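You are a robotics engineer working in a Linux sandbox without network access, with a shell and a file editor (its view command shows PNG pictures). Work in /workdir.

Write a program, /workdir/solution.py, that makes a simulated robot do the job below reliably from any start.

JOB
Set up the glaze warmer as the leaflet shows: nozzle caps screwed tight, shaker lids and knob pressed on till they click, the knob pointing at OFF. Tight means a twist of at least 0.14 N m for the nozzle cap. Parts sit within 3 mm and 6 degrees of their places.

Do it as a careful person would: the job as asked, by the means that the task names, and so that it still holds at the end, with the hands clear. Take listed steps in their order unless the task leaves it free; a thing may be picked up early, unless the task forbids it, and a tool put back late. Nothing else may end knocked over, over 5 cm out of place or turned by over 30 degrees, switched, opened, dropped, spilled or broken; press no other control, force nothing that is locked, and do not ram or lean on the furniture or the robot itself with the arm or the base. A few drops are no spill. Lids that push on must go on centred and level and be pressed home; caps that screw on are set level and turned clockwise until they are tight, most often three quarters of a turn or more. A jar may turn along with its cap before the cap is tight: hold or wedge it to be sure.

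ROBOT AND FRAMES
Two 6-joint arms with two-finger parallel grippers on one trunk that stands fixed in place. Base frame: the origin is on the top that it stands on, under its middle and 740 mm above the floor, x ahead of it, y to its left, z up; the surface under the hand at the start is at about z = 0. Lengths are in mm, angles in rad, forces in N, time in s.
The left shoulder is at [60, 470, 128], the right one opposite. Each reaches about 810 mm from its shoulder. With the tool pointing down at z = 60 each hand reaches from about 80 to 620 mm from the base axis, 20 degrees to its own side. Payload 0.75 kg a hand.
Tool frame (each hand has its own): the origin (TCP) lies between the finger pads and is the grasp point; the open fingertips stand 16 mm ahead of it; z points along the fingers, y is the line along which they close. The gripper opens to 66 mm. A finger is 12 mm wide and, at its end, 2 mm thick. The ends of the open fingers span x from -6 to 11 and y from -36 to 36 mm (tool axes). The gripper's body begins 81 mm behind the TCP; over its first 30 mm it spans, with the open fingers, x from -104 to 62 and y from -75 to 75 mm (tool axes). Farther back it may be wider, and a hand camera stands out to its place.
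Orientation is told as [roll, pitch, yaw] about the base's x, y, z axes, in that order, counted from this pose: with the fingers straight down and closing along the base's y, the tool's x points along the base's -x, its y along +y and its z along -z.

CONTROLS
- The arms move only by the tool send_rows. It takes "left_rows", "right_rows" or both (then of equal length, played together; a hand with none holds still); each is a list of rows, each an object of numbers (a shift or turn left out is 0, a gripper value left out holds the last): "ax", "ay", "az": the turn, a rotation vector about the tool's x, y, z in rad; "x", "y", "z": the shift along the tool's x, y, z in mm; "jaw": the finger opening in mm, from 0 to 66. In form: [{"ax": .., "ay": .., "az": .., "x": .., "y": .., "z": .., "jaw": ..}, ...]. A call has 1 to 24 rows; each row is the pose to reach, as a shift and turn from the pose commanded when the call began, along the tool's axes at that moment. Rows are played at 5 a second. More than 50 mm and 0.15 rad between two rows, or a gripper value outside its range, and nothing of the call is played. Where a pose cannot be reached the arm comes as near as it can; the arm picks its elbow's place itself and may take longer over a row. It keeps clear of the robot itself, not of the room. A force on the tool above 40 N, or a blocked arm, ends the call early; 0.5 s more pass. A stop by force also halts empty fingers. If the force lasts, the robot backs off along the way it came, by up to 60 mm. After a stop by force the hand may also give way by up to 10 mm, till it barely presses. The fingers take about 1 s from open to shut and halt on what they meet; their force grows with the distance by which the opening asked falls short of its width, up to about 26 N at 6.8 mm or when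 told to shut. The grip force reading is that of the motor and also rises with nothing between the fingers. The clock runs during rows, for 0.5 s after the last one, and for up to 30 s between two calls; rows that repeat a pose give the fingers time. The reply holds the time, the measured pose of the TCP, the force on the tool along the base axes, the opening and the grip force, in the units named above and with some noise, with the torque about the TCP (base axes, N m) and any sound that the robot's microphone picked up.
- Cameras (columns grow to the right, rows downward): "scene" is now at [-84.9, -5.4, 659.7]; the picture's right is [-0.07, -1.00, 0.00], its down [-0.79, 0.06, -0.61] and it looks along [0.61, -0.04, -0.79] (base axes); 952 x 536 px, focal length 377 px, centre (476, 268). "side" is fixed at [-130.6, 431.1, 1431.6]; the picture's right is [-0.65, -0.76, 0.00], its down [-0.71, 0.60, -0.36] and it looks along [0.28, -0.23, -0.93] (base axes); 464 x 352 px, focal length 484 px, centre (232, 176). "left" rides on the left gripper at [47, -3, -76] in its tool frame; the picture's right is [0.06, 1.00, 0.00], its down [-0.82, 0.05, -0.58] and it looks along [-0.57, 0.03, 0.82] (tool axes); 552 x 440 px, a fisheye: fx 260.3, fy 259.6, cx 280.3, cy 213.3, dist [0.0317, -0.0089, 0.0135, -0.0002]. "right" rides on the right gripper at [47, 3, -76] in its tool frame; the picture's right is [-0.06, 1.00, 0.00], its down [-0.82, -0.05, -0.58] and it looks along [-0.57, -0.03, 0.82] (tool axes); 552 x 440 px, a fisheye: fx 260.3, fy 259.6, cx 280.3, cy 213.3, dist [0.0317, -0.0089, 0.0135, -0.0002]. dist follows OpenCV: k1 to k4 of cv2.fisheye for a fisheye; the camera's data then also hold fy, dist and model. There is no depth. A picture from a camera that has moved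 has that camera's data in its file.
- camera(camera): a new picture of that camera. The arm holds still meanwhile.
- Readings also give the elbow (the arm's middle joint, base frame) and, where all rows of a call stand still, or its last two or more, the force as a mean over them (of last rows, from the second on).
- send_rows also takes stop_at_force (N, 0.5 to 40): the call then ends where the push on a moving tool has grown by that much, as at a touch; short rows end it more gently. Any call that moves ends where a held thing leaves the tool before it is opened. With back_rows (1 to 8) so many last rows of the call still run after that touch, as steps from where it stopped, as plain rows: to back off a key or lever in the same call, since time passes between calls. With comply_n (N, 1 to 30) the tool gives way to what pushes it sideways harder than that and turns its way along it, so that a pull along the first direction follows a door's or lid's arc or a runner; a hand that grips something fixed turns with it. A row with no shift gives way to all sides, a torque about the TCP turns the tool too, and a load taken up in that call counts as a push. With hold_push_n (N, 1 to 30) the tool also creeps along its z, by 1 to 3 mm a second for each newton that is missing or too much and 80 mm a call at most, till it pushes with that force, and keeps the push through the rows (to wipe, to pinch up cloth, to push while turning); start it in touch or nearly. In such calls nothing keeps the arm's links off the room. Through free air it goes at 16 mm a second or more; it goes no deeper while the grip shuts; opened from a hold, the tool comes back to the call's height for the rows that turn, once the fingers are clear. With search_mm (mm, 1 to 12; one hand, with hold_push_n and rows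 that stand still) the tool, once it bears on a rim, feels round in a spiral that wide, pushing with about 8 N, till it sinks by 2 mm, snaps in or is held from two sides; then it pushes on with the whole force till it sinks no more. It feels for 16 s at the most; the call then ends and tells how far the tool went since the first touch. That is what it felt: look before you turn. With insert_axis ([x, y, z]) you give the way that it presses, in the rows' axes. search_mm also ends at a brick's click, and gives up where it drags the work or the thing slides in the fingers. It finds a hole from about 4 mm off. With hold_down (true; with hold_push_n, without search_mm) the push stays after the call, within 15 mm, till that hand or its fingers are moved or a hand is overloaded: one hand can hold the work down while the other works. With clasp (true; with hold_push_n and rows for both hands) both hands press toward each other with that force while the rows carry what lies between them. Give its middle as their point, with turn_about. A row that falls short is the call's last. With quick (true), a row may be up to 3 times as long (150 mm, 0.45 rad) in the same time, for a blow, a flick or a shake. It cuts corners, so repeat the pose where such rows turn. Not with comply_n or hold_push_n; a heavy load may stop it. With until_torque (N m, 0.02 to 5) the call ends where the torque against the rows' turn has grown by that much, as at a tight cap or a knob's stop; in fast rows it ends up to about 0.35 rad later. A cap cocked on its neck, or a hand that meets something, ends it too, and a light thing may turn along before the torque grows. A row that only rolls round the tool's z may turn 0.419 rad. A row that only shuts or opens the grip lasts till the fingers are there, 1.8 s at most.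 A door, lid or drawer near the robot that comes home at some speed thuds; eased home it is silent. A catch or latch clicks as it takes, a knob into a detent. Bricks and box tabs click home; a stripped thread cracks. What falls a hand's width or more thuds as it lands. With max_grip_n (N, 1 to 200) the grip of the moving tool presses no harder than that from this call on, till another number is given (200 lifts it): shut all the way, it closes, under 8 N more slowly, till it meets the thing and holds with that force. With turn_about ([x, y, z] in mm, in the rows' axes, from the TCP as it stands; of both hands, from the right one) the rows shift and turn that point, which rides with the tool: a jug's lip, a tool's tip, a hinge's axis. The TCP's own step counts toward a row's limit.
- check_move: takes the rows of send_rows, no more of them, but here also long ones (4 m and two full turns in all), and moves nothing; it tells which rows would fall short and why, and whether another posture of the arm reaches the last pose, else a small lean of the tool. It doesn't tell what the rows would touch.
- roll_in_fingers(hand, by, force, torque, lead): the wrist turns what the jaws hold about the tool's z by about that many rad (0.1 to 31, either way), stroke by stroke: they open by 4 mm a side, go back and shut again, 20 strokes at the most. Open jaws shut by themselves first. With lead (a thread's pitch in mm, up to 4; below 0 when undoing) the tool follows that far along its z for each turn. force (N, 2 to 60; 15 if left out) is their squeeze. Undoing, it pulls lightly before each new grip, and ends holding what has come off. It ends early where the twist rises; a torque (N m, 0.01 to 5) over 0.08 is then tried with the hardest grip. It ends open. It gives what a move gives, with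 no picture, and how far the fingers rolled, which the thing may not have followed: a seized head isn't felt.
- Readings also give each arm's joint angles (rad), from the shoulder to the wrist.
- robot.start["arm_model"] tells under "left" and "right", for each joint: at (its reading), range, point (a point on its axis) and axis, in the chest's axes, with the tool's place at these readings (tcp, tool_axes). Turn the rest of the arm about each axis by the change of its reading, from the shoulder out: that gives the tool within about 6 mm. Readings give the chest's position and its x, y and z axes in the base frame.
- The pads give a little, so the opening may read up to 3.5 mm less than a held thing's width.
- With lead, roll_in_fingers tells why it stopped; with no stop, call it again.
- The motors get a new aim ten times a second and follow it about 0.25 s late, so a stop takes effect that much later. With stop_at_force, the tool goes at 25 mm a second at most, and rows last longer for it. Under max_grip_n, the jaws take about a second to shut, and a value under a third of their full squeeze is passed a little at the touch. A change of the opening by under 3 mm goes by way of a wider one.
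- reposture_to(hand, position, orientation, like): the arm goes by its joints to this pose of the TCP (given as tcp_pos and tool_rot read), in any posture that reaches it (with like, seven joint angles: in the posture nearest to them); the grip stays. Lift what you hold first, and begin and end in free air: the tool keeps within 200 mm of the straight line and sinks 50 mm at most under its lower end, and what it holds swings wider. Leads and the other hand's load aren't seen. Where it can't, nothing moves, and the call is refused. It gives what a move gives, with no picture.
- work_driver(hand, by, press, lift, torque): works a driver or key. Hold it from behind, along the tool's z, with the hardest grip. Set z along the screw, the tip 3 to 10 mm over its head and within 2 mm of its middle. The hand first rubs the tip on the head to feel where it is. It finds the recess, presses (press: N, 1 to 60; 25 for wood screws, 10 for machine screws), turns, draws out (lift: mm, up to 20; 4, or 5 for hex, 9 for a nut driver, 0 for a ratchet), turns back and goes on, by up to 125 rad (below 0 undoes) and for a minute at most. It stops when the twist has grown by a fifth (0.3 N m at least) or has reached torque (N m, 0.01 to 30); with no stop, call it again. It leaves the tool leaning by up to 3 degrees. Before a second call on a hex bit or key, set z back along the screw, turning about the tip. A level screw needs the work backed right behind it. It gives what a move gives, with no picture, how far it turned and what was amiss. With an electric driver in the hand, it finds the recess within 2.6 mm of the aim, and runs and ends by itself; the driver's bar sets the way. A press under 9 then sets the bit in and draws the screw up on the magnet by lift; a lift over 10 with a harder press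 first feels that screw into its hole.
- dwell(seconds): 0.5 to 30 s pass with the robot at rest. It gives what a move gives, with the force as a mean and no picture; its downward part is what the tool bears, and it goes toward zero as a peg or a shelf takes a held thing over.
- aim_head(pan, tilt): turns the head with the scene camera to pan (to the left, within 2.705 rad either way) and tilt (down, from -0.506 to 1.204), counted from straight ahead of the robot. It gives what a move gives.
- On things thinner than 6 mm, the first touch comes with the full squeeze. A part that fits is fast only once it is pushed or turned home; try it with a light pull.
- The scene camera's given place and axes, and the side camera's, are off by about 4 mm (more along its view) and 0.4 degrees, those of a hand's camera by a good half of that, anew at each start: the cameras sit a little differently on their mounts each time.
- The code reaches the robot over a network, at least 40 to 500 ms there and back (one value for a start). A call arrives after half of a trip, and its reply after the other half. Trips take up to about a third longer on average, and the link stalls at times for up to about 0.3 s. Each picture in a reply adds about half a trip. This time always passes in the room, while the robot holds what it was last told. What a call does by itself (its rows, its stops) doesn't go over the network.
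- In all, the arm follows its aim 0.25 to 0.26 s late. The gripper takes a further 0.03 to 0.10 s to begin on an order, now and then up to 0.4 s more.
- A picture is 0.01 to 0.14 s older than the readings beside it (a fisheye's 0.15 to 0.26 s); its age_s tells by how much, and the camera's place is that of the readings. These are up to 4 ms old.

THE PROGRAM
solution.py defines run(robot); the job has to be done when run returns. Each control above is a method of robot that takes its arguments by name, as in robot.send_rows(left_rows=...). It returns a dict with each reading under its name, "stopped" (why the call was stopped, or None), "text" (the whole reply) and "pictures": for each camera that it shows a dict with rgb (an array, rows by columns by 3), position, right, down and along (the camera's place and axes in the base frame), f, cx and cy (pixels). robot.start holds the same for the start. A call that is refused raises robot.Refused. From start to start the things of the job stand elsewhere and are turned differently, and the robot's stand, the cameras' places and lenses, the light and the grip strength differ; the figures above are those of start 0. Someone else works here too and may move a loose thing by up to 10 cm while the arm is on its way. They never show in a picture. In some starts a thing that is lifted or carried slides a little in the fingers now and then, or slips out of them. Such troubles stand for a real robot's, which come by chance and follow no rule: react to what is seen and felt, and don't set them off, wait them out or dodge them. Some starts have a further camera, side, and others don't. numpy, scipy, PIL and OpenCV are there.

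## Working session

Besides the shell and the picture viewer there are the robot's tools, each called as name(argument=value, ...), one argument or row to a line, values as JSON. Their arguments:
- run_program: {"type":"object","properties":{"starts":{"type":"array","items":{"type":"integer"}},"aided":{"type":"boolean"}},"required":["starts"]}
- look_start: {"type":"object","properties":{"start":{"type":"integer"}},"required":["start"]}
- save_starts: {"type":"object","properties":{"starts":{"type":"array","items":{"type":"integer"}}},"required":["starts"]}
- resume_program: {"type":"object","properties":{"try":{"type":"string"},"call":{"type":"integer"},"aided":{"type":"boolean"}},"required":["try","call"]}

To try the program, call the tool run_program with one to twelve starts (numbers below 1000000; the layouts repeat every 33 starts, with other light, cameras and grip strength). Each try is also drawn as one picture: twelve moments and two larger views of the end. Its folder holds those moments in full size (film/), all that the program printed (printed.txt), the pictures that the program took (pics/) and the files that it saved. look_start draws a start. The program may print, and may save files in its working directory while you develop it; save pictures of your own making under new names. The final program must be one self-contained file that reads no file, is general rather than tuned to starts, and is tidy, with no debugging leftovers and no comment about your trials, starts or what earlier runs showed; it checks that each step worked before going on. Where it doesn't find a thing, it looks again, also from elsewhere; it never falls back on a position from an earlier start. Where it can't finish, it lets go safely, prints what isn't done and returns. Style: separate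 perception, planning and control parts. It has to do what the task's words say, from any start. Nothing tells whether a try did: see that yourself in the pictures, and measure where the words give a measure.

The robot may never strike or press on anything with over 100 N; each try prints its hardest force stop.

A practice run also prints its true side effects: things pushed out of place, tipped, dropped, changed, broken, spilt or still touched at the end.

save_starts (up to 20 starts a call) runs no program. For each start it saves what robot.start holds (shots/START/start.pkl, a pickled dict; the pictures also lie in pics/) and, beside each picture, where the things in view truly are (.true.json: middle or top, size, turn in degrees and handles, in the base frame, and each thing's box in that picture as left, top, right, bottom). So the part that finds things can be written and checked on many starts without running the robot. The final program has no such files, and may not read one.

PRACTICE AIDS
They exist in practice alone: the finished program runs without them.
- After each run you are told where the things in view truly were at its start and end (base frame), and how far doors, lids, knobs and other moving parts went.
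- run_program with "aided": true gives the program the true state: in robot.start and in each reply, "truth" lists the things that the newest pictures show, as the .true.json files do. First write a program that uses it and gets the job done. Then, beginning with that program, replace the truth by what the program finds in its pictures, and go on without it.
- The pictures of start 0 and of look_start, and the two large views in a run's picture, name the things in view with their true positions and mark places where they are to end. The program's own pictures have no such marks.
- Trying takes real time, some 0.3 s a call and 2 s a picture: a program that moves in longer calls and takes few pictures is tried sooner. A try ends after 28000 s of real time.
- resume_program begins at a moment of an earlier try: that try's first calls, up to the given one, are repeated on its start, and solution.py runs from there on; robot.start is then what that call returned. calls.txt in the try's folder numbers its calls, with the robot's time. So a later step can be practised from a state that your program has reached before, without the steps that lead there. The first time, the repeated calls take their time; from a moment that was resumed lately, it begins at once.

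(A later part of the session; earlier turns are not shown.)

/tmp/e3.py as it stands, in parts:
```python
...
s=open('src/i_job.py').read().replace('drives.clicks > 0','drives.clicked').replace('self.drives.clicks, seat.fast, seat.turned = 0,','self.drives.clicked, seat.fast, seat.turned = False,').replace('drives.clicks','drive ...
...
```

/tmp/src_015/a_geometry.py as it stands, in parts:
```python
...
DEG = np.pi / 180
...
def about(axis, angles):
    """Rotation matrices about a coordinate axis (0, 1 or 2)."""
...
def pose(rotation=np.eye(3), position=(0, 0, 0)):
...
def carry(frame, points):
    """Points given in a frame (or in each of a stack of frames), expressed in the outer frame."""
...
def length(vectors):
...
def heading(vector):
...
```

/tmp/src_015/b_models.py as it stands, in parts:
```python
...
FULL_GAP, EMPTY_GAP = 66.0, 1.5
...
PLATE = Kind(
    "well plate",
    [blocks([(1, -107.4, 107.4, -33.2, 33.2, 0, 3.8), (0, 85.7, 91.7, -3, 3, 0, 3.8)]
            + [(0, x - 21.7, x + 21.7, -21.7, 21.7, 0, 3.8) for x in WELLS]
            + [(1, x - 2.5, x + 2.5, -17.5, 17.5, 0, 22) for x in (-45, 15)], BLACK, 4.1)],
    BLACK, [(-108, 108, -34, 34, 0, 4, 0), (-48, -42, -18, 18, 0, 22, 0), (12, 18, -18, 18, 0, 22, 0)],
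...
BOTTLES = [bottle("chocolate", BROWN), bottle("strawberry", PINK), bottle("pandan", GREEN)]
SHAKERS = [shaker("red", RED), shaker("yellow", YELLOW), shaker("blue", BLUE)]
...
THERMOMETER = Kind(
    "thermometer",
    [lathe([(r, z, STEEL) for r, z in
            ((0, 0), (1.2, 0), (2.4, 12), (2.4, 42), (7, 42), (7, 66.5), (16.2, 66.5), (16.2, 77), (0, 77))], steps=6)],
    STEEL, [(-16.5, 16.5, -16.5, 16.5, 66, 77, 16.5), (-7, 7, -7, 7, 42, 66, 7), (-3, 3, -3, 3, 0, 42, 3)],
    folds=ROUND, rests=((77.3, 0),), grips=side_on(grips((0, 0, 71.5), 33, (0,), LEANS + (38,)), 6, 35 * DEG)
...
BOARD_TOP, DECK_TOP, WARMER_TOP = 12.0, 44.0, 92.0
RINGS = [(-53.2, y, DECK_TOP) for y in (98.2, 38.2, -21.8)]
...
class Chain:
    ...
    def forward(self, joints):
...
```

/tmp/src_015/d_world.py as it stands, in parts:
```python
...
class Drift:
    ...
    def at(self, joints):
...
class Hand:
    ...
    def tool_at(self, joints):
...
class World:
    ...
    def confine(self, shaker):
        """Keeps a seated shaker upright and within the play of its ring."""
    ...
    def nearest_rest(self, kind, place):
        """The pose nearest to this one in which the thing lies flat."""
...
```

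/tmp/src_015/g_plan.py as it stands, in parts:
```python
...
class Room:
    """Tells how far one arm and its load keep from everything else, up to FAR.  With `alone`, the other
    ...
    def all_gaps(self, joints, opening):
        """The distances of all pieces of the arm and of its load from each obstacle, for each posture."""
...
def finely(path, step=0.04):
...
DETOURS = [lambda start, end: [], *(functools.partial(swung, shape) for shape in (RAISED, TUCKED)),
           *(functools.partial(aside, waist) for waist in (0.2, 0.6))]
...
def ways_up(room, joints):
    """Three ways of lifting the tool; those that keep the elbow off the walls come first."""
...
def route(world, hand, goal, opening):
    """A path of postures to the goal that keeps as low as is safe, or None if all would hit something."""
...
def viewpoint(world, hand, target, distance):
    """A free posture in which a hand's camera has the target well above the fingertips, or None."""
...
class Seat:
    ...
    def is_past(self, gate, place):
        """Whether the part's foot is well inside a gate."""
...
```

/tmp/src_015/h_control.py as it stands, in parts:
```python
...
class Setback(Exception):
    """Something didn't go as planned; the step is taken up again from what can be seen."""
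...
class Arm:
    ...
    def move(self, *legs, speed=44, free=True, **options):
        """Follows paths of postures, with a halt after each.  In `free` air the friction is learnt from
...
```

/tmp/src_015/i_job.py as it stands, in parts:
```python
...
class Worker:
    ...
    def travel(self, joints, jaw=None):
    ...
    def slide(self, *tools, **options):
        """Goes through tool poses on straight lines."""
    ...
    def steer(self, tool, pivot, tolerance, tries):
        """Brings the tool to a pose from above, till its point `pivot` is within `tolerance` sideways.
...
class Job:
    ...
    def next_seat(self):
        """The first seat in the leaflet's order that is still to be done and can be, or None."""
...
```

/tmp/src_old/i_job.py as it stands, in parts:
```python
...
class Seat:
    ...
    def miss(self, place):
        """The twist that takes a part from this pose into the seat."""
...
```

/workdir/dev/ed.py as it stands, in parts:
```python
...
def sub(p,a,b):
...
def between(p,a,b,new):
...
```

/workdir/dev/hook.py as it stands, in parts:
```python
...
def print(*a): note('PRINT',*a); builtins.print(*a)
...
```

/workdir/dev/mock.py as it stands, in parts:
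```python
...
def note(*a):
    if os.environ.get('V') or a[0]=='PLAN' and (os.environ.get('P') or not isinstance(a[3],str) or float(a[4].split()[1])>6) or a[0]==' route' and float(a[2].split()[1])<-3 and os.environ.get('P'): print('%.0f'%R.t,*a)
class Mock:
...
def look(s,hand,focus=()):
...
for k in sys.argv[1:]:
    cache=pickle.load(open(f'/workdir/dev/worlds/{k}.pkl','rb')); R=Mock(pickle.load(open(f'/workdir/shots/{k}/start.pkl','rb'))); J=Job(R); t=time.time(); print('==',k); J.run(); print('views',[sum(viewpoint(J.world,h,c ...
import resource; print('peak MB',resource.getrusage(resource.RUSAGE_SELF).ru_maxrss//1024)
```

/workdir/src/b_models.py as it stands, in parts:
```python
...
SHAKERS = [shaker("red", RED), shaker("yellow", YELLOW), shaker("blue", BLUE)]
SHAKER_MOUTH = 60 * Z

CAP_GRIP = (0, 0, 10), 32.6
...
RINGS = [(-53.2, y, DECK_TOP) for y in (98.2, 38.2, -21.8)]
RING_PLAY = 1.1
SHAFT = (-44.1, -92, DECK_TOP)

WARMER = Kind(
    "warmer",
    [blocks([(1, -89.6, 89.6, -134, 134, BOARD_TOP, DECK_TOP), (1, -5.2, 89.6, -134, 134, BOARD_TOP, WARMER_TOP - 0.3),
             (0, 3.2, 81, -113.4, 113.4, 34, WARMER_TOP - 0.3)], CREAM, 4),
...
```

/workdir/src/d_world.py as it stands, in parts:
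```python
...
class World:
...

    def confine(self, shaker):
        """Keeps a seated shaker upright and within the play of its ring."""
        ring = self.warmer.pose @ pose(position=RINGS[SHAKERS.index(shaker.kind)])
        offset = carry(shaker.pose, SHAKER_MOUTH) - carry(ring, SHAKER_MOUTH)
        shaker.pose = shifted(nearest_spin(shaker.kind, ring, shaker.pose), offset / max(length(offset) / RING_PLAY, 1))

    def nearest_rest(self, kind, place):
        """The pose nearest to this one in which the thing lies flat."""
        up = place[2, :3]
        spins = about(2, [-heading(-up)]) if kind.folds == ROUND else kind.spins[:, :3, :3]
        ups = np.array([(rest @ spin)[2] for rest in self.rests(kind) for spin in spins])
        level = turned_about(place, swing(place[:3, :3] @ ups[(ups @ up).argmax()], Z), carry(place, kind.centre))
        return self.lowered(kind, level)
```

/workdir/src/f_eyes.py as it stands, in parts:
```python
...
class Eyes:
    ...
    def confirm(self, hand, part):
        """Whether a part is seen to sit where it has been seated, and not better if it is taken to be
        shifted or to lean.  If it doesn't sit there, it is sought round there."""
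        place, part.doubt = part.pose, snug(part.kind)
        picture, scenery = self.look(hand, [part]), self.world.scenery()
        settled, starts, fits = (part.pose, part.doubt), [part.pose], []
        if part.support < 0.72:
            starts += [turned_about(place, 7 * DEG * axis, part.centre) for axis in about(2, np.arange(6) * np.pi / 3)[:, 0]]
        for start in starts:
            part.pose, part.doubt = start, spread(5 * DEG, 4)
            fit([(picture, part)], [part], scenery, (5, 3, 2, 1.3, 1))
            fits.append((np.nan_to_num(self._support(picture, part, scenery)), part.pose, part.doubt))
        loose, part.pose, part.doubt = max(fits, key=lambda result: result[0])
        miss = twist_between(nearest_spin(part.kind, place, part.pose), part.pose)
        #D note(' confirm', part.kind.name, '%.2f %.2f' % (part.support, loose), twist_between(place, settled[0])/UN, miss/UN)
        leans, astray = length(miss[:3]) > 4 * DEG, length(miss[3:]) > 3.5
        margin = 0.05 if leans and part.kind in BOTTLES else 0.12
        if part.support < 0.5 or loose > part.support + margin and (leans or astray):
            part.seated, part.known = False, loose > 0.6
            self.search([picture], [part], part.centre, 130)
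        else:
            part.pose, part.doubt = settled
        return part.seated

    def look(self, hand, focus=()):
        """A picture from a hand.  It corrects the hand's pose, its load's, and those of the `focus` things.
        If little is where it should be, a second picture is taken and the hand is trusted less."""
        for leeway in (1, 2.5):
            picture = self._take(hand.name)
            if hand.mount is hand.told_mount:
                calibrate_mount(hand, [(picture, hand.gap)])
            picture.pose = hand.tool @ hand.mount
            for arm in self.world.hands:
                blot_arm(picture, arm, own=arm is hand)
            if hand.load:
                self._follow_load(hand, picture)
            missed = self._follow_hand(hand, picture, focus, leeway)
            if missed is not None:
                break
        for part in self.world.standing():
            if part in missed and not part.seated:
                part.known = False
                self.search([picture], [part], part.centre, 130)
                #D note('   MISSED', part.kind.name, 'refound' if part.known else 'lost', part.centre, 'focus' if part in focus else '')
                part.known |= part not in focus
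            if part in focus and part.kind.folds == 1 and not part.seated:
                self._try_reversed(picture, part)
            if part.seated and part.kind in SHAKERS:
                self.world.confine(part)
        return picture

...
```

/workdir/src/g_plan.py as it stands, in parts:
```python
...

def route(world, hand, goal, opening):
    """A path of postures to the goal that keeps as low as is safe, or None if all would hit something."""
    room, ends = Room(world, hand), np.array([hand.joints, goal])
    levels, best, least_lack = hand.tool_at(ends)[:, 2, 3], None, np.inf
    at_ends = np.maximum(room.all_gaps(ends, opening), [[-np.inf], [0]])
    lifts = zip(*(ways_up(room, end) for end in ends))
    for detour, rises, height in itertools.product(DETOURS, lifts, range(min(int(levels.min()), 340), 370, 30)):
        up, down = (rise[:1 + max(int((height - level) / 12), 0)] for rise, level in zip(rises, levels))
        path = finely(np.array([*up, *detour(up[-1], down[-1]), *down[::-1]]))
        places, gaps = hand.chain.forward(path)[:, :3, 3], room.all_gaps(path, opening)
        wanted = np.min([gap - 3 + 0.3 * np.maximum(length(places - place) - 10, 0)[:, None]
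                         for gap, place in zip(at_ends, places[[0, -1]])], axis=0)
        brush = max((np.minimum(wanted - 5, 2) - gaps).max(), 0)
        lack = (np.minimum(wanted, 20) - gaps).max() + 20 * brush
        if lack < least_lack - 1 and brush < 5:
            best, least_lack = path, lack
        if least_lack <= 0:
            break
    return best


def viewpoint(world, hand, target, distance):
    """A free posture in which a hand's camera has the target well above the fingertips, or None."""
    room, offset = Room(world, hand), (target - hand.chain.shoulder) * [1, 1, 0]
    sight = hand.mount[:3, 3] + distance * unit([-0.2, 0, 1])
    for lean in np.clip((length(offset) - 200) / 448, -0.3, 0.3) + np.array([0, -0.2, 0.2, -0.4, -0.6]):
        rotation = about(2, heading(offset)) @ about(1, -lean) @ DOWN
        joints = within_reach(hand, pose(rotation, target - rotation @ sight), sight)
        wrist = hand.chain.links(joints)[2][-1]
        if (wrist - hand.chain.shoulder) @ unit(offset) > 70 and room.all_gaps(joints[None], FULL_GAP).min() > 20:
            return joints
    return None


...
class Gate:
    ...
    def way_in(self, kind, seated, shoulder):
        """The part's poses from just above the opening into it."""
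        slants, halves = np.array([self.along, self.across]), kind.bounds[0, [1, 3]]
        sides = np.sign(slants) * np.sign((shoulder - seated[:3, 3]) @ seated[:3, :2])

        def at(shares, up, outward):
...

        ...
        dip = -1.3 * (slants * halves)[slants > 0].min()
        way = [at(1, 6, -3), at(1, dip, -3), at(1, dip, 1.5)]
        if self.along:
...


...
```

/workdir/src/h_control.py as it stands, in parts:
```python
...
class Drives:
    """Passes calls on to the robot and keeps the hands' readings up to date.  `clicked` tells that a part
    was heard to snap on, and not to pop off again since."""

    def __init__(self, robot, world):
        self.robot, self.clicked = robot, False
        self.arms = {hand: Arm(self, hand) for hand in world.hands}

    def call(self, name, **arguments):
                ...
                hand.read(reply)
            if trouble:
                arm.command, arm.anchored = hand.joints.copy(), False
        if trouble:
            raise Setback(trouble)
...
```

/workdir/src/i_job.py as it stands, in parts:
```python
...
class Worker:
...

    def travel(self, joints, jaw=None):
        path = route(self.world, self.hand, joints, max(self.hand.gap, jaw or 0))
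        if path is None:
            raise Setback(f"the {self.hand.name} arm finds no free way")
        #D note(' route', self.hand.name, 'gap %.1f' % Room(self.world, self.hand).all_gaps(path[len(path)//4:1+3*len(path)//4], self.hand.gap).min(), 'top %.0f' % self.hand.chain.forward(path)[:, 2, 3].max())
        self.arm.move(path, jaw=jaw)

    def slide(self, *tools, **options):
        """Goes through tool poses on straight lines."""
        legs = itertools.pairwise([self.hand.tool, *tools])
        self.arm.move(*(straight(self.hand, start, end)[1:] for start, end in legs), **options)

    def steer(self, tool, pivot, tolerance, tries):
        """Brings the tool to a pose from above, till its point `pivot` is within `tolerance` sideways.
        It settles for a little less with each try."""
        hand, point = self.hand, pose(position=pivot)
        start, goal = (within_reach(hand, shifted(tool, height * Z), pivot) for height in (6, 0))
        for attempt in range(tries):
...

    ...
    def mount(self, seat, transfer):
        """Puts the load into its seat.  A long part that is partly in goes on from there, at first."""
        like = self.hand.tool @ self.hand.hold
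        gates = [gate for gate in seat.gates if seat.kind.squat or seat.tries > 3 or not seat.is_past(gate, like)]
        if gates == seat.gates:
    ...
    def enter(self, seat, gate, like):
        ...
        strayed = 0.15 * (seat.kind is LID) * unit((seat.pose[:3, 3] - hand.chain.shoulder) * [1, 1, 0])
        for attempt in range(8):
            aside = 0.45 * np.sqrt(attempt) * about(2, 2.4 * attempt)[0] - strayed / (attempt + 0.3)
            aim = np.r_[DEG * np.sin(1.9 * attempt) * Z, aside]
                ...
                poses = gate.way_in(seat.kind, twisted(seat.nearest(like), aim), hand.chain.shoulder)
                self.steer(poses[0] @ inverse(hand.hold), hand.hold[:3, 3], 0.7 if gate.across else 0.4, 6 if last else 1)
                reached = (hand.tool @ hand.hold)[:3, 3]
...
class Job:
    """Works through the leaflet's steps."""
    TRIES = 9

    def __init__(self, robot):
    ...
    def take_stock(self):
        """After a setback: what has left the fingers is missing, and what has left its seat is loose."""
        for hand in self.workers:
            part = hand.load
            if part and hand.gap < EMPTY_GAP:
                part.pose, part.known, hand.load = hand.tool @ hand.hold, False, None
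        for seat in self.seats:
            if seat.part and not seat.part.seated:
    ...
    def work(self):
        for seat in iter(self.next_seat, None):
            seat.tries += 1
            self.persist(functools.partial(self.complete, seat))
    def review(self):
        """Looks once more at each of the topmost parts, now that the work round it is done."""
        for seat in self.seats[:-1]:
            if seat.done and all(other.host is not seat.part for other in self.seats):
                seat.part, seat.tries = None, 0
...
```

```bash
cd /workdir && cat dev/ed.py && cat > /tmp/e5.py <<'E'
import sys; sys.path.insert(0,'/workdir/dev')
from ed import *
# --- routes in legs
between('g_','def route(world, hand, goal, opening):','def viewpoint(','''def route(world, hand, goal, opening, lift):
    """Paths of postures, up, across and down to the goal, that rise by at least `lift` at both ends and else
    keep as low as is safe; None if all would hit something."""
    room, ends = Room(world, hand), np.array([hand.joints, goal])
    levels, best, least_lack = hand.tool_at(ends)[:, 2, 3], None, np.inf
    at_ends = np.maximum(room.all_gaps(ends, opening), [[-np.inf], [0]])
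    lifts = zip(*(ways_up(room, end) for end in ends))
    for detour, rises, height in itertools.product(DETOURS, lifts, range(int(min(levels.min() + lift, 340)), 370, 30)):
        up, down = (rise[:1 + int(max(height - level, lift) / 12)] for rise, level in zip(rises, levels))
        legs = [finely(np.array(leg)) for leg in (up, [up[-1], *detour(up[-1], down[-1]), down[-1]], down[::-1]) if len(leg) > 1]
        places, gaps = hand.chain.forward(np.vstack(legs))[:, :3, 3], room.all_gaps(np.vstack(legs), opening)
        offsets = [places - place for place in places[[0, -1]]]
        needed, wanted = (np.min([gap - 3 + 0.3 * np.maximum(length(offset * weights) - 10, 0)[:, None]
                                  for gap, offset in zip(at_ends, offsets)], axis=0) for weights in (1, [2, 2, 1]))
        brush = max((np.minimum(needed - 5, 2) - gaps).max(), 0)
        lack = length(np.maximum(np.minimum(wanted, 22) - gaps, 0).max(0)) + 20 * brush
        if lack < least_lack - 1 and brush < 5:
            best, least_lack = legs, lack
        if least_lack < 1:
            break
    return best


''')
between('i_','    def travel(self, joints, jaw=None):','    def slide(','''    def travel(self, joints, jaw=None):
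        """Goes to a posture.  A load is lifted clear first, and each knock so far makes the arm keep higher."""
        lift = 24 * (self.hand.load is not None) + 48 * self.arm.drives.knocks
        legs = route(self.world, self.hand, joints, max(self.hand.gap, jaw or 0), lift)
        if legs is None:
            raise Setback(f"the {self.hand.name} arm finds no free way")
        #D note(' route', self.hand.name, 'gap', *('%.1f' % Room(self.world, self.hand).all_gaps(leg, self.hand.gap).min() for leg in legs), 'z', *('%.0f' % self.hand.chain.forward(leg[0])[2, 3] for leg in legs), '%.0f' % self.hand.chain.forward(joints)[2, 3], 'top %.0f' % self.hand.chain.forward(np.vstack(legs))[:, 2, 3].max())
        self.arm.move(*legs, jaw=jaw)

''')
sub('h_','''    was heard to snap on, and not to pop off again since."""

    def __init__(self, robot, world):
        self.robot, self.clicked = robot, False''','''    was heard to snap on, and not to pop off again since; `knocks` counts the stops by force."""

    def __init__(self, robot, world):
        self.robot, self.clicked, self.knocks = robot, False, 0''')
sub('h_','''        if trouble:
            raise Setback(trouble)''','''        if trouble:
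            self.knocks += "force" in trouble or "blocked" in trouble
            raise Setback(trouble)''')
sub('i_','''        """After a setback: what has left the fingers is missing, and what has left its seat is loose."""
        for hand in self.workers:
            part = hand.load
            if part and hand.gap < EMPTY_GAP:
                part.pose, part.known, hand.load = hand.tool @ hand.hold, False, None
''','''        """After a setback: what has left the fingers is missing, what is still in them is looked at anew,
        and what has left its seat is loose."""
        for hand in self.workers:
            part = hand.load
            if part and hand.gap < EMPTY_GAP:
                part.pose, part.known, hand.load = hand.tool @ hand.hold, False, None
            elif part:
                self.eyes.look(hand)
''')
sub('i_','''    TRIES = 9
''','''    TRIES, KNOCKS = 9, 8
''')
sub('i_','''        for seat in iter(self.next_seat, None):
            seat.tries += 1''','''        while (seat := self.next_seat()) and self.drives.knocks < self.KNOCKS:
            seat.tries += 1''')
sub('i_','''        for seat in self.seats[:-1]:
            if seat.done and all(''','''        for seat in reversed(self.seats[:-1]):
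            if seat.done and self.drives.knocks < self.KNOCKS and all(''')
# --- plate gate
sub('i_','''    def steer(self, tool, pivot, tolerance, tries):
        """Brings the tool to a pose from above, till its point `pivot` is within `tolerance` sideways.
        It settles for a little less with each try."""''','''    def steer(self, tool, pivot, tolerance, tries, above=6):
        """Brings the tool to a pose from so far above, till its point `pivot` is within `tolerance` sideways.
        It settles for a little less with each try."""''')
sub('i_','for height in (6, 0))','for height in (above, 0))')
sub('i_','''        for attempt in range(8):
            aside''','''        tolerance, tries, above = (0.8, 4, 2.5) if gate.across else (0.4, 6, 6)
        for attempt in range(8):
            aside''')
sub('i_','0.7 if gate.across else 0.4, 6 if last else 1)','tolerance, tries if last else 1, above)')
sub('g_','way = [at(1, 6, -3), at(1, dip, -3)','way = [at(1, 4.5, -3), at(1, dip, -3)')
# --- thermometer
sub('g_','''        return length(miss[:3]) < 25 * DEG and length(miss[3:5]) < 9 \\''','''        at_gate = miss[3:] + (gate.height - miss[5]) * place[:3, 2]
        return length(miss[:3]) < 28 * DEG and length(at_gate[:2]) < 9 \\''')
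sub('i_','''        """Puts the load into its seat.  A long part that is partly in goes on from there, at first."""
        like = self.hand.tool @ self.hand.hold
        gates = [gate for gate in seat.gates if seat.kind.squat or seat.tries > 3 or not seat.is_past(gate, like)]''','''        """Puts the load into its seat.  A long part that is partly in goes on from there at first, and the
        thermometer always does, since it would drag the plate out with it."""
        like = self.hand.tool @ self.hand.hold
        afresh = seat.kind.squat or seat.tries > 3 and seat.kind is not THERMOMETER
        gates = [gate for gate in seat.gates if afresh or not seat.is_past(gate, like)]''')
sub('f_','margin = 0.05 if leans and part.kind in BOTTLES else 0.12','margin = 0.05 if leans and part.kind in BOTTLES else 0.22 if part.kind is THERMOMETER else 0.12')
# --- confine
between('d_','    def confine(self, shaker):','    def nearest_rest(','''    def confine(self, part):
        """Keeps a seated part upright, and its top within the play of its berth in the warmer."""
        foot, top, play = BERTHS[part.kind]
        berth = carry(self.warmer.pose, np.array(foot))
        offset = np.clip(carry(part.pose, top * Z) - top * Z - berth, np.negative(play), play)
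        part.pose = pose(about(2, heading(part.pose[:3, 0])), berth + offset)

''')
sub('f_','if part.seated and part.kind in SHAKERS:','if part.seated and part.kind in BERTHS:')
sub('b_','SHAKER_MOUTH = 60 * Z\n','')
sub('b_','''RING_PLAY = 1.1
SHAFT = (-44.1, -92, DECK_TOP)
''','''SHAFT = (-44.1, -92, DECK_TOP)
# For parts that the warmer holds closely: where the foot sits, the height of the top, and the play of that.
BERTHS = {PLATE: ((42.1, 0, 86), 4, (2.5, 3.5, 0.6)),
          **{kind: (ring, 60, (0.9, 0.9, 0.6)) for kind, ring in zip(SHAKERS, RINGS)}}
''')
E
python3 /tmp/e5.py; echo 'def wanted(seat): return True' > dev/exp.py; sed -i "s/ or a\[0\]==' route' and float(a\[2\].split()\[1\])<-3 and os.environ.get('P')//" dev/mock.py
python3 - <<'E'
import pickle,numpy as np,glob
np.set_printoptions(precision=1,suppress=True,linewidth=200)
for d in sorted(glob.glob('/workdir/runs/01[45]_*')):
    log,snaps=pickle.load(open(d+'/log.pkl','rb'))
    P=np.array([(np.linalg.inv(s['warmer'])@s['parts'][1][0])[:3,3] for s in snaps if s['parts'][1][2]])
    if not len(P): continue
    pl=[t['centre'] for t in log[0][2]['truth'] if t['name']=='well plate'][0]; o=np.array([pl[0]-45,pl[1]-285,11])
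    T=np.array([t['centre']-o for s in snaps if s['parts'][1][2] for t in log[s['n']][2]['truth'] if t['name']=='well plate'])
    B=np.array([[s['parts'][k][0][2,3] for k in (2,3,4)] for s in snaps if s['parts'][4][2]])
    print(d[-11:],'est early',P[:12].mean(0),'range',P.min(0),P.max(0),'true',T[:12].mean(0),T[-5:].mean(0),'bottle z',B.min(0) if len(B) else 0,B.max(0) if len(B) else 0)
E
```

```text
import glob
def _f(p): return glob.glob('/workdir/src/'+(p+'m' if p=='b_' else p)+'*.py')[0] if '/' not in p else p
def sub(p,a,b):
    p=_f(p); s=open(p).read()
    if s.count(a)!=1: return print('EDIT FAILED',p,s.count(a),a[:90])
    open(p,'w').write(s.replace(a,b))
def between(p,a,b,new):
    p=_f(p); s=open(p).read()
    if s.count(a)!=1 or b and b not in s[s.index(a)+1:]: open('/tmp/failed_edit.txt','w').write(new); return print('EDIT FAILED (text in /tmp/failed_edit.txt)',p,s.count(a),a[:90])
    i=s.index(a); j=s.index(b,i+1) if b else len(s); open(p,'w').write(s[:i]+new+s[j:])
014_start66 est early [41.7  1.1 86.3] range [40.4 -0.7 85.1] [42.6  2.1 87.9] true [42.  1. 86.] [41.  0. 86.] bottle z [38.3 37.7 38.2] [39.6 38.7 41.8]
014_start67 est early [43.8  0.2 86.3] range [41.9 -1.9 85.2] [44.8  1.3 90.1] true [44. -1. 86.] [43. -1. 86.] bottle z [37.9 38.  38. ] [38.8 39.  40.7]
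014_start70 est early [42.9  0.5 86.4] range [41.6 -0.5 85.4] [43.7  2.  87.8] true [42.  2. 86.] [42.  0. 86.] bottle z [37.8 37.9 37.5] [38.7 38.9 38.9]
014_start72 est early [42.9 -0.2 86.3] range [41.  -1.3 85.9] [44.   0.9 89.8] true [41.8  0.8 86. ] [41.  0. 86.] bottle z [38.  37.7 37.3] [41.  39.  39.3]
014_start73 est early [43.3  0.6 86.5] range [41.5 -0.7 85. ] [44.5  2.5 88.6] true [44.  1. 86.] [43.  0. 86.] bottle z [37.4 37.6 37.7] [39.  39.5 39.2]
014_start74 est early [43.4  0.  86. ] range [42.3 -2.4 85.1] [46.1  1.5 89.4] true [43.8 -0.9 86. ] [43. -1. 86.] bottle z [37.8 37.8 37.8] [38.8 39.9 39.2]
014_start76 est early [43.  -0.2 86.4] range [41.  -1.2 85.2] [44.3  1.5 88. ] true [44.  0. 86.] [43.  2. 86.] bottle z [38.  37.8 37.7] [39.1 39.2 39.1]
014_start77 est early [43.2  0.4 86.5] range [41.8 -1.8 83.7] [45.2  2.3 88.3] true [42.  1. 86.] [41.  0. 86.] bottle z [37.3 37.7 38.1] [38.8 38.7 39.2]
014_start84 est early [42.4  1.3 86.2] range [41.6  0.3 84.3] [44.   2.6 87.7] true [42.   1.5 86. ] [42.  2. 86.] bottle z [37.3 37.7 38. ] [39.3 39.  39. ]
014_start93 est early [41.2  1.8 86.4] range [40.7 -1.6 85.7] [44.   2.5 87.8] true [40.   3.1 86. ] [41.  3. 86.] bottle z [37.7 37.  37.6] [38.5 38.5 38.7]
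014_start94 est early [41.3  0.3 86.5] range [40.8 -0.9 86.2] [43.3  1.8 91.3] true [42.  0. 86.] [42. -1. 86.] bottle z [38.6 38.5 38. ] [39.5 39.5 41.3]
014_start97 est early [41.2  1.4 86.3] range [40.3  0.4 85.8] [43.7  2.  88.1] true [41.5  1.6 86. ] [42.  1. 86.] bottle z [37.8 37.6 37.7] [39.2 39.1 39. ]
015_start12 est early [43.4  1.3 85.8] range [40.9 -1.5 85.3] [44.1  2.5 89.6] true [44.  1. 86.] [43. -1. 86.] bottle z [38.  37.9 38.3] [39.1 39.5 39.5]
015_start13 est early [41.6  0.8 86.7] range [40.7 -0.6 86.2] [44.3  3.  90.8] true [42.  1. 86.] [42.  1. 86.] bottle z [38.3 38.3 38.4] [39.8 39.6 41.1]
015_start20 est early [43.1  1.6 86. ] range [41.4 -0.9 85. ] [43.8  3.1 89.8] true [42.   2.2 86. ] [41.  0. 86.] bottle z [37.5 37.9 37.4] [39.  39.3 39.6]
015_start21 est early [42.1  0.2 86.4] range [40.9 -0.7 84.6] [43.5  1.5 87.5] true [41.  1. 86.] [41.  1. 86.] bottle z [37.1 37.  37.8] [39.  38.8 38.8]
015_start22 est early [42.8  1.4 86.4] range [40.9 -1.2 85.6] [43.7  2.5 92.2] true [42.8  1.2 86. ] [42. -1. 86.] bottle z [37.6 38.3 37.9] [39.3 41.6 39.7]
015_start24 est early [42.4 -0.8 86.3] range [40.  -1.5 85. ] [43.   1.3 87.5] true [42.  -0.9 86. ] [42. -1. 86.] bottle z [37.8 37.8 38.1] [39.4 39.7 39.4]
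015_start25 est early [43.5  0.2 86.4] range [41.1 -0.9 85. ] [43.6  1.7 87.3] true [42.4  1.4 86. ] [41.  1. 86.] bottle z [37.5 37.6 38. ] [38.8 39.  39. ]
015_start30 est early [43.4  1.9 86.6] range [41.5 -1.4 85.6] [45.3  4.5 92.2] true [43.5  2.  86. ] [42.  0. 86.] bottle z [38.  37.9 38. ] [39.2 39.3 41.5]
015_start32 est early [41.   2.5 86.2] range [40.  -2.4 85.8] [43.6  3.4 90.5] true [41.  2. 86.] [42.  0. 86.] bottle z [38.  37.6 37.7] [39.1 39.4 39.1]
015_start40 est early [42.6  0.8 86.4] range [42.  -0.9 85.9] [44.1  3.1 91.6] true [43.  1. 86.] [43. -1. 86.] bottle z [37.7 37.9 37.9] [39.2 39.3 40.9]
015_start43 est early [42.6  1.  85.9] range [40.9 -1.2 85. ] [44.1  2.8 87.8] true [43.   0.2 86. ] [43. -1. 86.] bottle z [38.2 38.  38.3] [39.2 39.8 39.4]
```

```bash
cd /workdir && (V=1 OMP_NUM_THREADS=1 python3 -u dev/mock.py 19 31 > /tmp/m1.txt 2>&1 &  V=1 OMP_NUM_THREADS=1 python3 -u dev/mock.py 2 23 > /tmp/m2.txt 2>&1; wait); grep -h "^sim\|==\|Not done\|set up\|Error\|JUMP\|free way" /tmp/m1.txt /tmp/m2.txt; grep "route\|PLAN" /tmp/m1.txt | head -90 | cut -c1-120
```

```text
== 19
The glaze warmer is set up.
sim 1142 calls 423 pics 191 cpu 82
== 31
The glaze warmer is set up.
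sim 1132 calls 415 pics 185 cpu 122
== 2
The glaze warmer is set up.
sim 1184 calls 431 pics 192 cpu 138
== 23
The glaze warmer is set up.
sim 1155 calls 421 pics 188 cpu 86
9  route left gap 25.0 z 369 246 top 369
14  route left gap 25.0 z 246 233 top 246
17  route left gap 25.0 z 233 233 top 235
21  route left gap 25.0 z 233 245 top 245
24  route left gap 25.0 z 245 369 top 369
27  route right gap 25.0 z 369 232 top 369
31  route right gap 25.0 z 232 232 top 238
34  route right gap 25.0 z 231 232 top 233
38  route right gap 25.0 z 232 249 top 249
41  route right gap 25.0 z 249 369 top 369
44 PLAN water insert left final cost 1.1 lean 12 12 [518.7 337.9  54.9]
44  route left gap 25.0 z 369 159 top 369
52  route left gap -0.2 25.0 25.0 z 96 228 237 201 top 241
77 PLAN well plate left final cost 5.3 lean 12 12 [368.2 256.9  31.2]
77  route left gap 25.0 z 171 109 top 171
86  route left gap 0.1 25.0 25.0 z 46 154 195 171 top 199
114 PLAN thermometer right final cost 3.0 lean 39 38 [ 559.7 -433.6    9.7]
114  route left gap 25.0 z 164 369 top 369
118  route right gap 25.0 z 369 73 top 369
128  route right gap 0.0 21.7 23.0 z 23 95 222 198 top 222
151 PLAN chocolate bottle left final cost 0.4 lean 0 0 [269.9 364.2  70.9]
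151  route right gap 25.0 z 173 369 top 369
154  route left gap 25.0 z 369 172 top 369
162  route left gap -0.1 23.9 9.1 z 107 131 234 211 top 239
185 PLAN strawberry bottle left [130.0 -80.0   0.0] cost 11.3 lean 45 45 [102.8 218.0  20.9]
185  route left gap 23.6 z 187 72 top 372
198  route left gap -0.1 23.9 20.0 z 26 50 123 99 top 372
215 PLAN strawberry bottle left final cost 2.3 lean 15 15 [130.0 -80.0  59.0]
215  route left gap 19.2 22.3 25.0 z 117 165 170 158 top 170
227  route left gap -0.0 25.0 9.2 z 96 264 259 211 top 264
247 PLAN pandan bottle left final cost 5.1 lean 30 30 [177.3 313.0  59.0]
247  route left gap 17.3 z 185 152 top 192
256  route left gap -0.0 24.9 6.5 z 96 288 294 211 top 315
278 PLAN nozzle cap right final cost 5.7 lean 30 30 [ 401.8 -217.0   33.1]
278  route left gap 25.0 25.0 z 180 204 369 top 369
283  route right gap 25.0 z 369 90 top 369
292  route right gap 0.1 25.0 25.0 z 34 166 227 203 top 227
307 PLAN cap of the chocolate bottle left final cost 0 lean 0
307  route right gap 25.0 z 218 369 top 369
312  route left gap 25.0 z 369 235 top 372
468 PLAN nozzle cap right final cost 2.2 lean 15 15 [ 434.3 -366.6   33.2]
468  route left gap 21.8 z 207 369 top 369
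472  route right gap 25.0 z 369 97 top 369
480  route right gap 0.2 23.4 25.0 z 34 82 227 203 top 227
496 PLAN cap of the strawberry bottle right final cost 0 lean 8
496  route right gap 25.0 z 224 235 top 235
658 PLAN nozzle cap right final cost 0.7 lean 20 7 [ 397.4 -466.5   27.2]
658  route right gap 22.7 25.0 25.0 z 207 231 232 88 top 246
672  route right gap 0.7 22.2 25.0 z 27 51 227 203 top 227
690 PLAN cap of the pandan bottle right final cost 0 lean 0
690  route right gap 25.0 z 226 235 top 235
847 PLAN red shaker right [110.0 160.0   0.0] cost 11.1 lean 33 60 [ 152.0 -291.0   19.9]
847  route right gap 18.5 25.0 z 207 130 82 top 207
857  route right gap 0.0 25.0 20.0 z 28 316 317 65 top 317
875 PLAN red shaker left final cost 0.0 lean 0 0 [110.0 160.0  30.0]
875  route right gap 10.7 25.0 z 71 155 369 top 369
882  route left gap 25.0 z 369 112 top 369
891  route left gap -0.0 24.0 25.0 z 48 72 152 128 top 152
908 PLAN yellow shaker right final cost 0.1 lean 0 0 [ 262.6 -310.2   42.4]
908  route left gap 25.0 z 145 369 top 369
911  route right gap 25.0 z 369 124 top 369
920  route right gap 0.4 25.0 20.1 z 60 192 200 128 top 231
939 PLAN blue shaker right final cost 9.3 lean 15 15 [ 179.5 -424.4   30.2]
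939  route right gap 25.0 23.4 25.0 z 145 193 193 109 top 242
951  route right gap -2.0 21.0 20.1 z 46 118 150 126 top 171
971 PLAN shaker lid right final cost 4.0 lean 15 15 [ 283.9 -204.6   20.1]
971  route right gap 25.0 23.2 25.0 z 142 154 143 95 top 166
980  route right gap 0.1 22.9 25.0 z 32 164 173 149 top 192
997 PLAN shaker lid right final cost 2.2 lean 0 0 [ 342.5 -310.6   20.1]
997  route right gap 25.0 21.3 25.0 z 151 211 204 96 top 226
1009  route right gap 0.1 25.0 24.3 z 32 224 233 149 top 252
1027 PLAN shaker lid right final cost 2.1 lean 0 0 [ 325.0 -401.8   20.1]
1027  route right gap 25.0 25.0 25.0 z 156 216 204 96 top 245
1039  route right gap 0.1 21.9 24.0 z 32 140 173 149 top 175
1056 PLAN heat knob right [ 249.0 -239.4   12.0] cost 10.0 lean 23 60 [ 536.7 -272.3   17.2]
1056  route right gap 25.0 25.0 25.0 z 158 230 236 92 top 236
1068  route right gap -0.3 25.0 20.0 z 33 141 140 56 top 141
1084 PLAN heat knob right final cost 0.3 lean 0 0 [ 250.0 -240.0   22.6]
1084  route right gap 25.0 25.0 25.0 z 62 110 115 103 top 115
1094  route right gap -0.0 22.7 22.1 z 39 63 132 108 top 132
1114  route right gap 25.0 25.0 z 118 142 205 top 205
1121  route right gap 25.0 z 205 205 top 206
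1124  route right gap 25.0 z 205 205 top 207
1127  route right gap 25.0 z 205 273 top 273
1130  route right gap 25.0 z 273 273 top 274
1133  route right gap 25.0 z 273 271 top 273
1136  route right gap 25.0 z 271 196 top 271
1139  route right gap 25.0 z 196 369 top 369
11  route left gap 21.1 z 369 232 top 369
15  route left gap 21.2 z 232 232 top 238
```

```bash
cd /workdir && python3 dev/make.py dev && cp -r src /tmp/src_016; cat dev/drops.py; OMP_NUM_THREADS=1 python3 dev/drops.py 007 008 010 013 014 015 | cut -c1-200
```

```text
2888 lines
import sys; sys.path.insert(0,'/workdir/dev')
from lib import *
import re
for r in sys.argv[1:]:
  for d in sorted(glob.glob(f'/workdir/runs/{r}_*')):
    try: lines=open(d+'/notes.txt').read().split('\n'); log,sn=pickle.load(open(d+'/log.pkl','rb'))
    except Exception: continue
    for i,l in enumerate(lines):
        if 'left the tool' in l and 'in mount' not in l:
            n=int(l.split()[0]); before=[x for x in lines[:i] if '   pic' in x][-1]; m=re.search(r'pic \d+ (.*?) true (\[.*?\] tilt \d+)',before)
            after=[x for x in lines[i:] if '   pic' in x and m[1] in x][:1]
            h='left' if 'left hand' in l else 'right'; rows=log[n][1][h+'_rows']
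            print(d[-11:],n,l.split()[1],m[1],m[2],'->',re.search(r'true (\[.*?\] tilt \d+)',after[0])[1] if after else None,l.split('PRINT')[1][11:19],'of',len(rows),'tcp',log[n-1][2].get(h+'_tcp_pos'),log[n][2][h+'_tcp_pos'],'thud' if 'thud' in log[n][2]['text'] else '')
008_start19 31 81 water insert [194.0 365.0  55.0] tilt 0 -> [139.0 274.0  61.0] tilt 5  row 12  of 17 tcp [488.9, 329.3, 94.2] [449.2, 116.8, 234.1] thud
/008_start6 225 420 strawberry bottle [-177.0  197.0   21.0] tilt 90 -> [-176.0  211.0   21.0] tilt 90  row 3 ( of 23 tcp [114.5, 295.7, 51.4] [98.4, 298.1, 79.5] 
/010_start3 196 403 pandan bottle [-34.0 321.0  71.0] tilt 0 -> [-35.0 317.0  71.0] tilt 0  row 9 ( of 19 tcp [291.5, 401.4, 106.7] [333.3, 350.2, 297.4] 
/010_start3 493 954 blue shaker [-132.0 -301.0   30.0] tilt 0 -> [-150.0 -234.0   20.0] tilt 90  row 10  of 12 tcp [194.3, -219.2, 44.8] [260.6, -25.0, 114.9] 
/010_start9 80 158 well plate [ 41.0  -2.0 108.0] tilt 21 -> [ 17.0 113.0 106.0] tilt 10  row 9 ( of 17 tcp None [242.5, 123.3, 175.0] 
013_start47 32 97 water insert [190.0 366.0  55.0] tilt 0 -> [167.0 375.0  55.0] tilt 0  row 9 ( of 18 tcp [432.0, 357.4, 94.6] [440.8, 265.0, 230.7] 
013_start60 125 257 strawberry bottle [-190.0  293.0   21.0] tilt 90 -> [-188.0  293.0   21.0] tilt 90  row 4 ( of 5 tcp None [91.9, 326.6, 32.0] 
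013_start64 97 195 chocolate bottle [-35.0 216.0  71.0] tilt 0 -> [-37.0 217.0  71.0] tilt 0  row 8 ( of 17 tcp [292.1, 245.0, 105.5] [312.1, 215.3, 193.3] 
014_start67 357 720 yellow shaker [ -35.0 -291.0   42.0] tilt 0 -> [ -43.0 -277.0   42.0] tilt 0  row 9 ( of 21 tcp [294.1, -308.7, 58.9] [310.6, -278.8, 232.9] 
014_start76 77 191 thermometer [160.0 -68.0  22.0] tilt 77 -> [126.0 -73.0  51.0] tilt 180  row 11  of 14 tcp [356.0, -89.3, 40.2] [407.3, -148.0, 247.7] thud
014_start77 85 195 thermometer [  54.0 -465.0   10.0] tilt 77 -> [  74.0 -497.0   10.0] tilt 77  row 9 ( of 23 tcp [356.8, -518.5, 16.7] [363.7, -491.1, 204.9] 
014_start93 31 91 water insert [150.0 285.0  55.0] tilt 0 -> [ 76.0 263.0  64.0] tilt 7  row 10  of 13 tcp [388.9, 310.5, 92.3] [363.4, 140.9, 187.7] 
014_start93 203 443 strawberry bottle [-202.0  299.0   21.0] tilt 90 -> [-129.0  264.0   59.0] tilt 180  row 11  of 17 tcp [99.8, 333.4, 30.1] [174.0, 274.0, 197.1] 
014_start93 304 698 pandan bottle [-89.0 246.0  71.0] tilt 0 -> [-91.0 247.0  71.0] tilt 0  row 8 ( of 20 tcp [185.9, 278.5, 105.8] [215.2, 229.3, 253.6] 
014_start94 479 869 heat knob [ 245.0 -241.0   11.0] tilt 121 -> [  -3.0 -215.0   23.0] tilt 0  row 17  of 17 tcp [229.1, -180.8, 368.9] [261.2, -143.5, 53.4] 
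014_start97 352 763 yellow shaker [ -52.0 -377.0   42.0] tilt 0 -> [  44.0 -346.0   42.0] tilt 0  row 11  of 13 tcp [273.8, -345.8, 59.8] [358.3, -301.5, 349.4] thud
014_start97 365 790 yellow shaker [  44.0 -346.0   42.0] tilt 0 -> [  30.0 -331.0   42.0] tilt 0  row 11  of 22 tcp [368.7, -316.4, 59.2] [395.8, -233.0, 276.2] thud
015_start22 597 1068 yellow shaker [-154.0 -277.0   20.0] tilt 90 -> [-158.0 -277.0   20.0] tilt 90  row 8 ( of 13 tcp [164.8, -208.8, 23.8] [175.1, -146.5, 118.7] 
015_start32 767 1340 thermometer [ 42.0 -89.0 158.0] tilt 7 -> [-25.0 -67.0  86.0] tilt 156  row 6 ( of 12 tcp None [292.7, -66.0, 190.6] 
```

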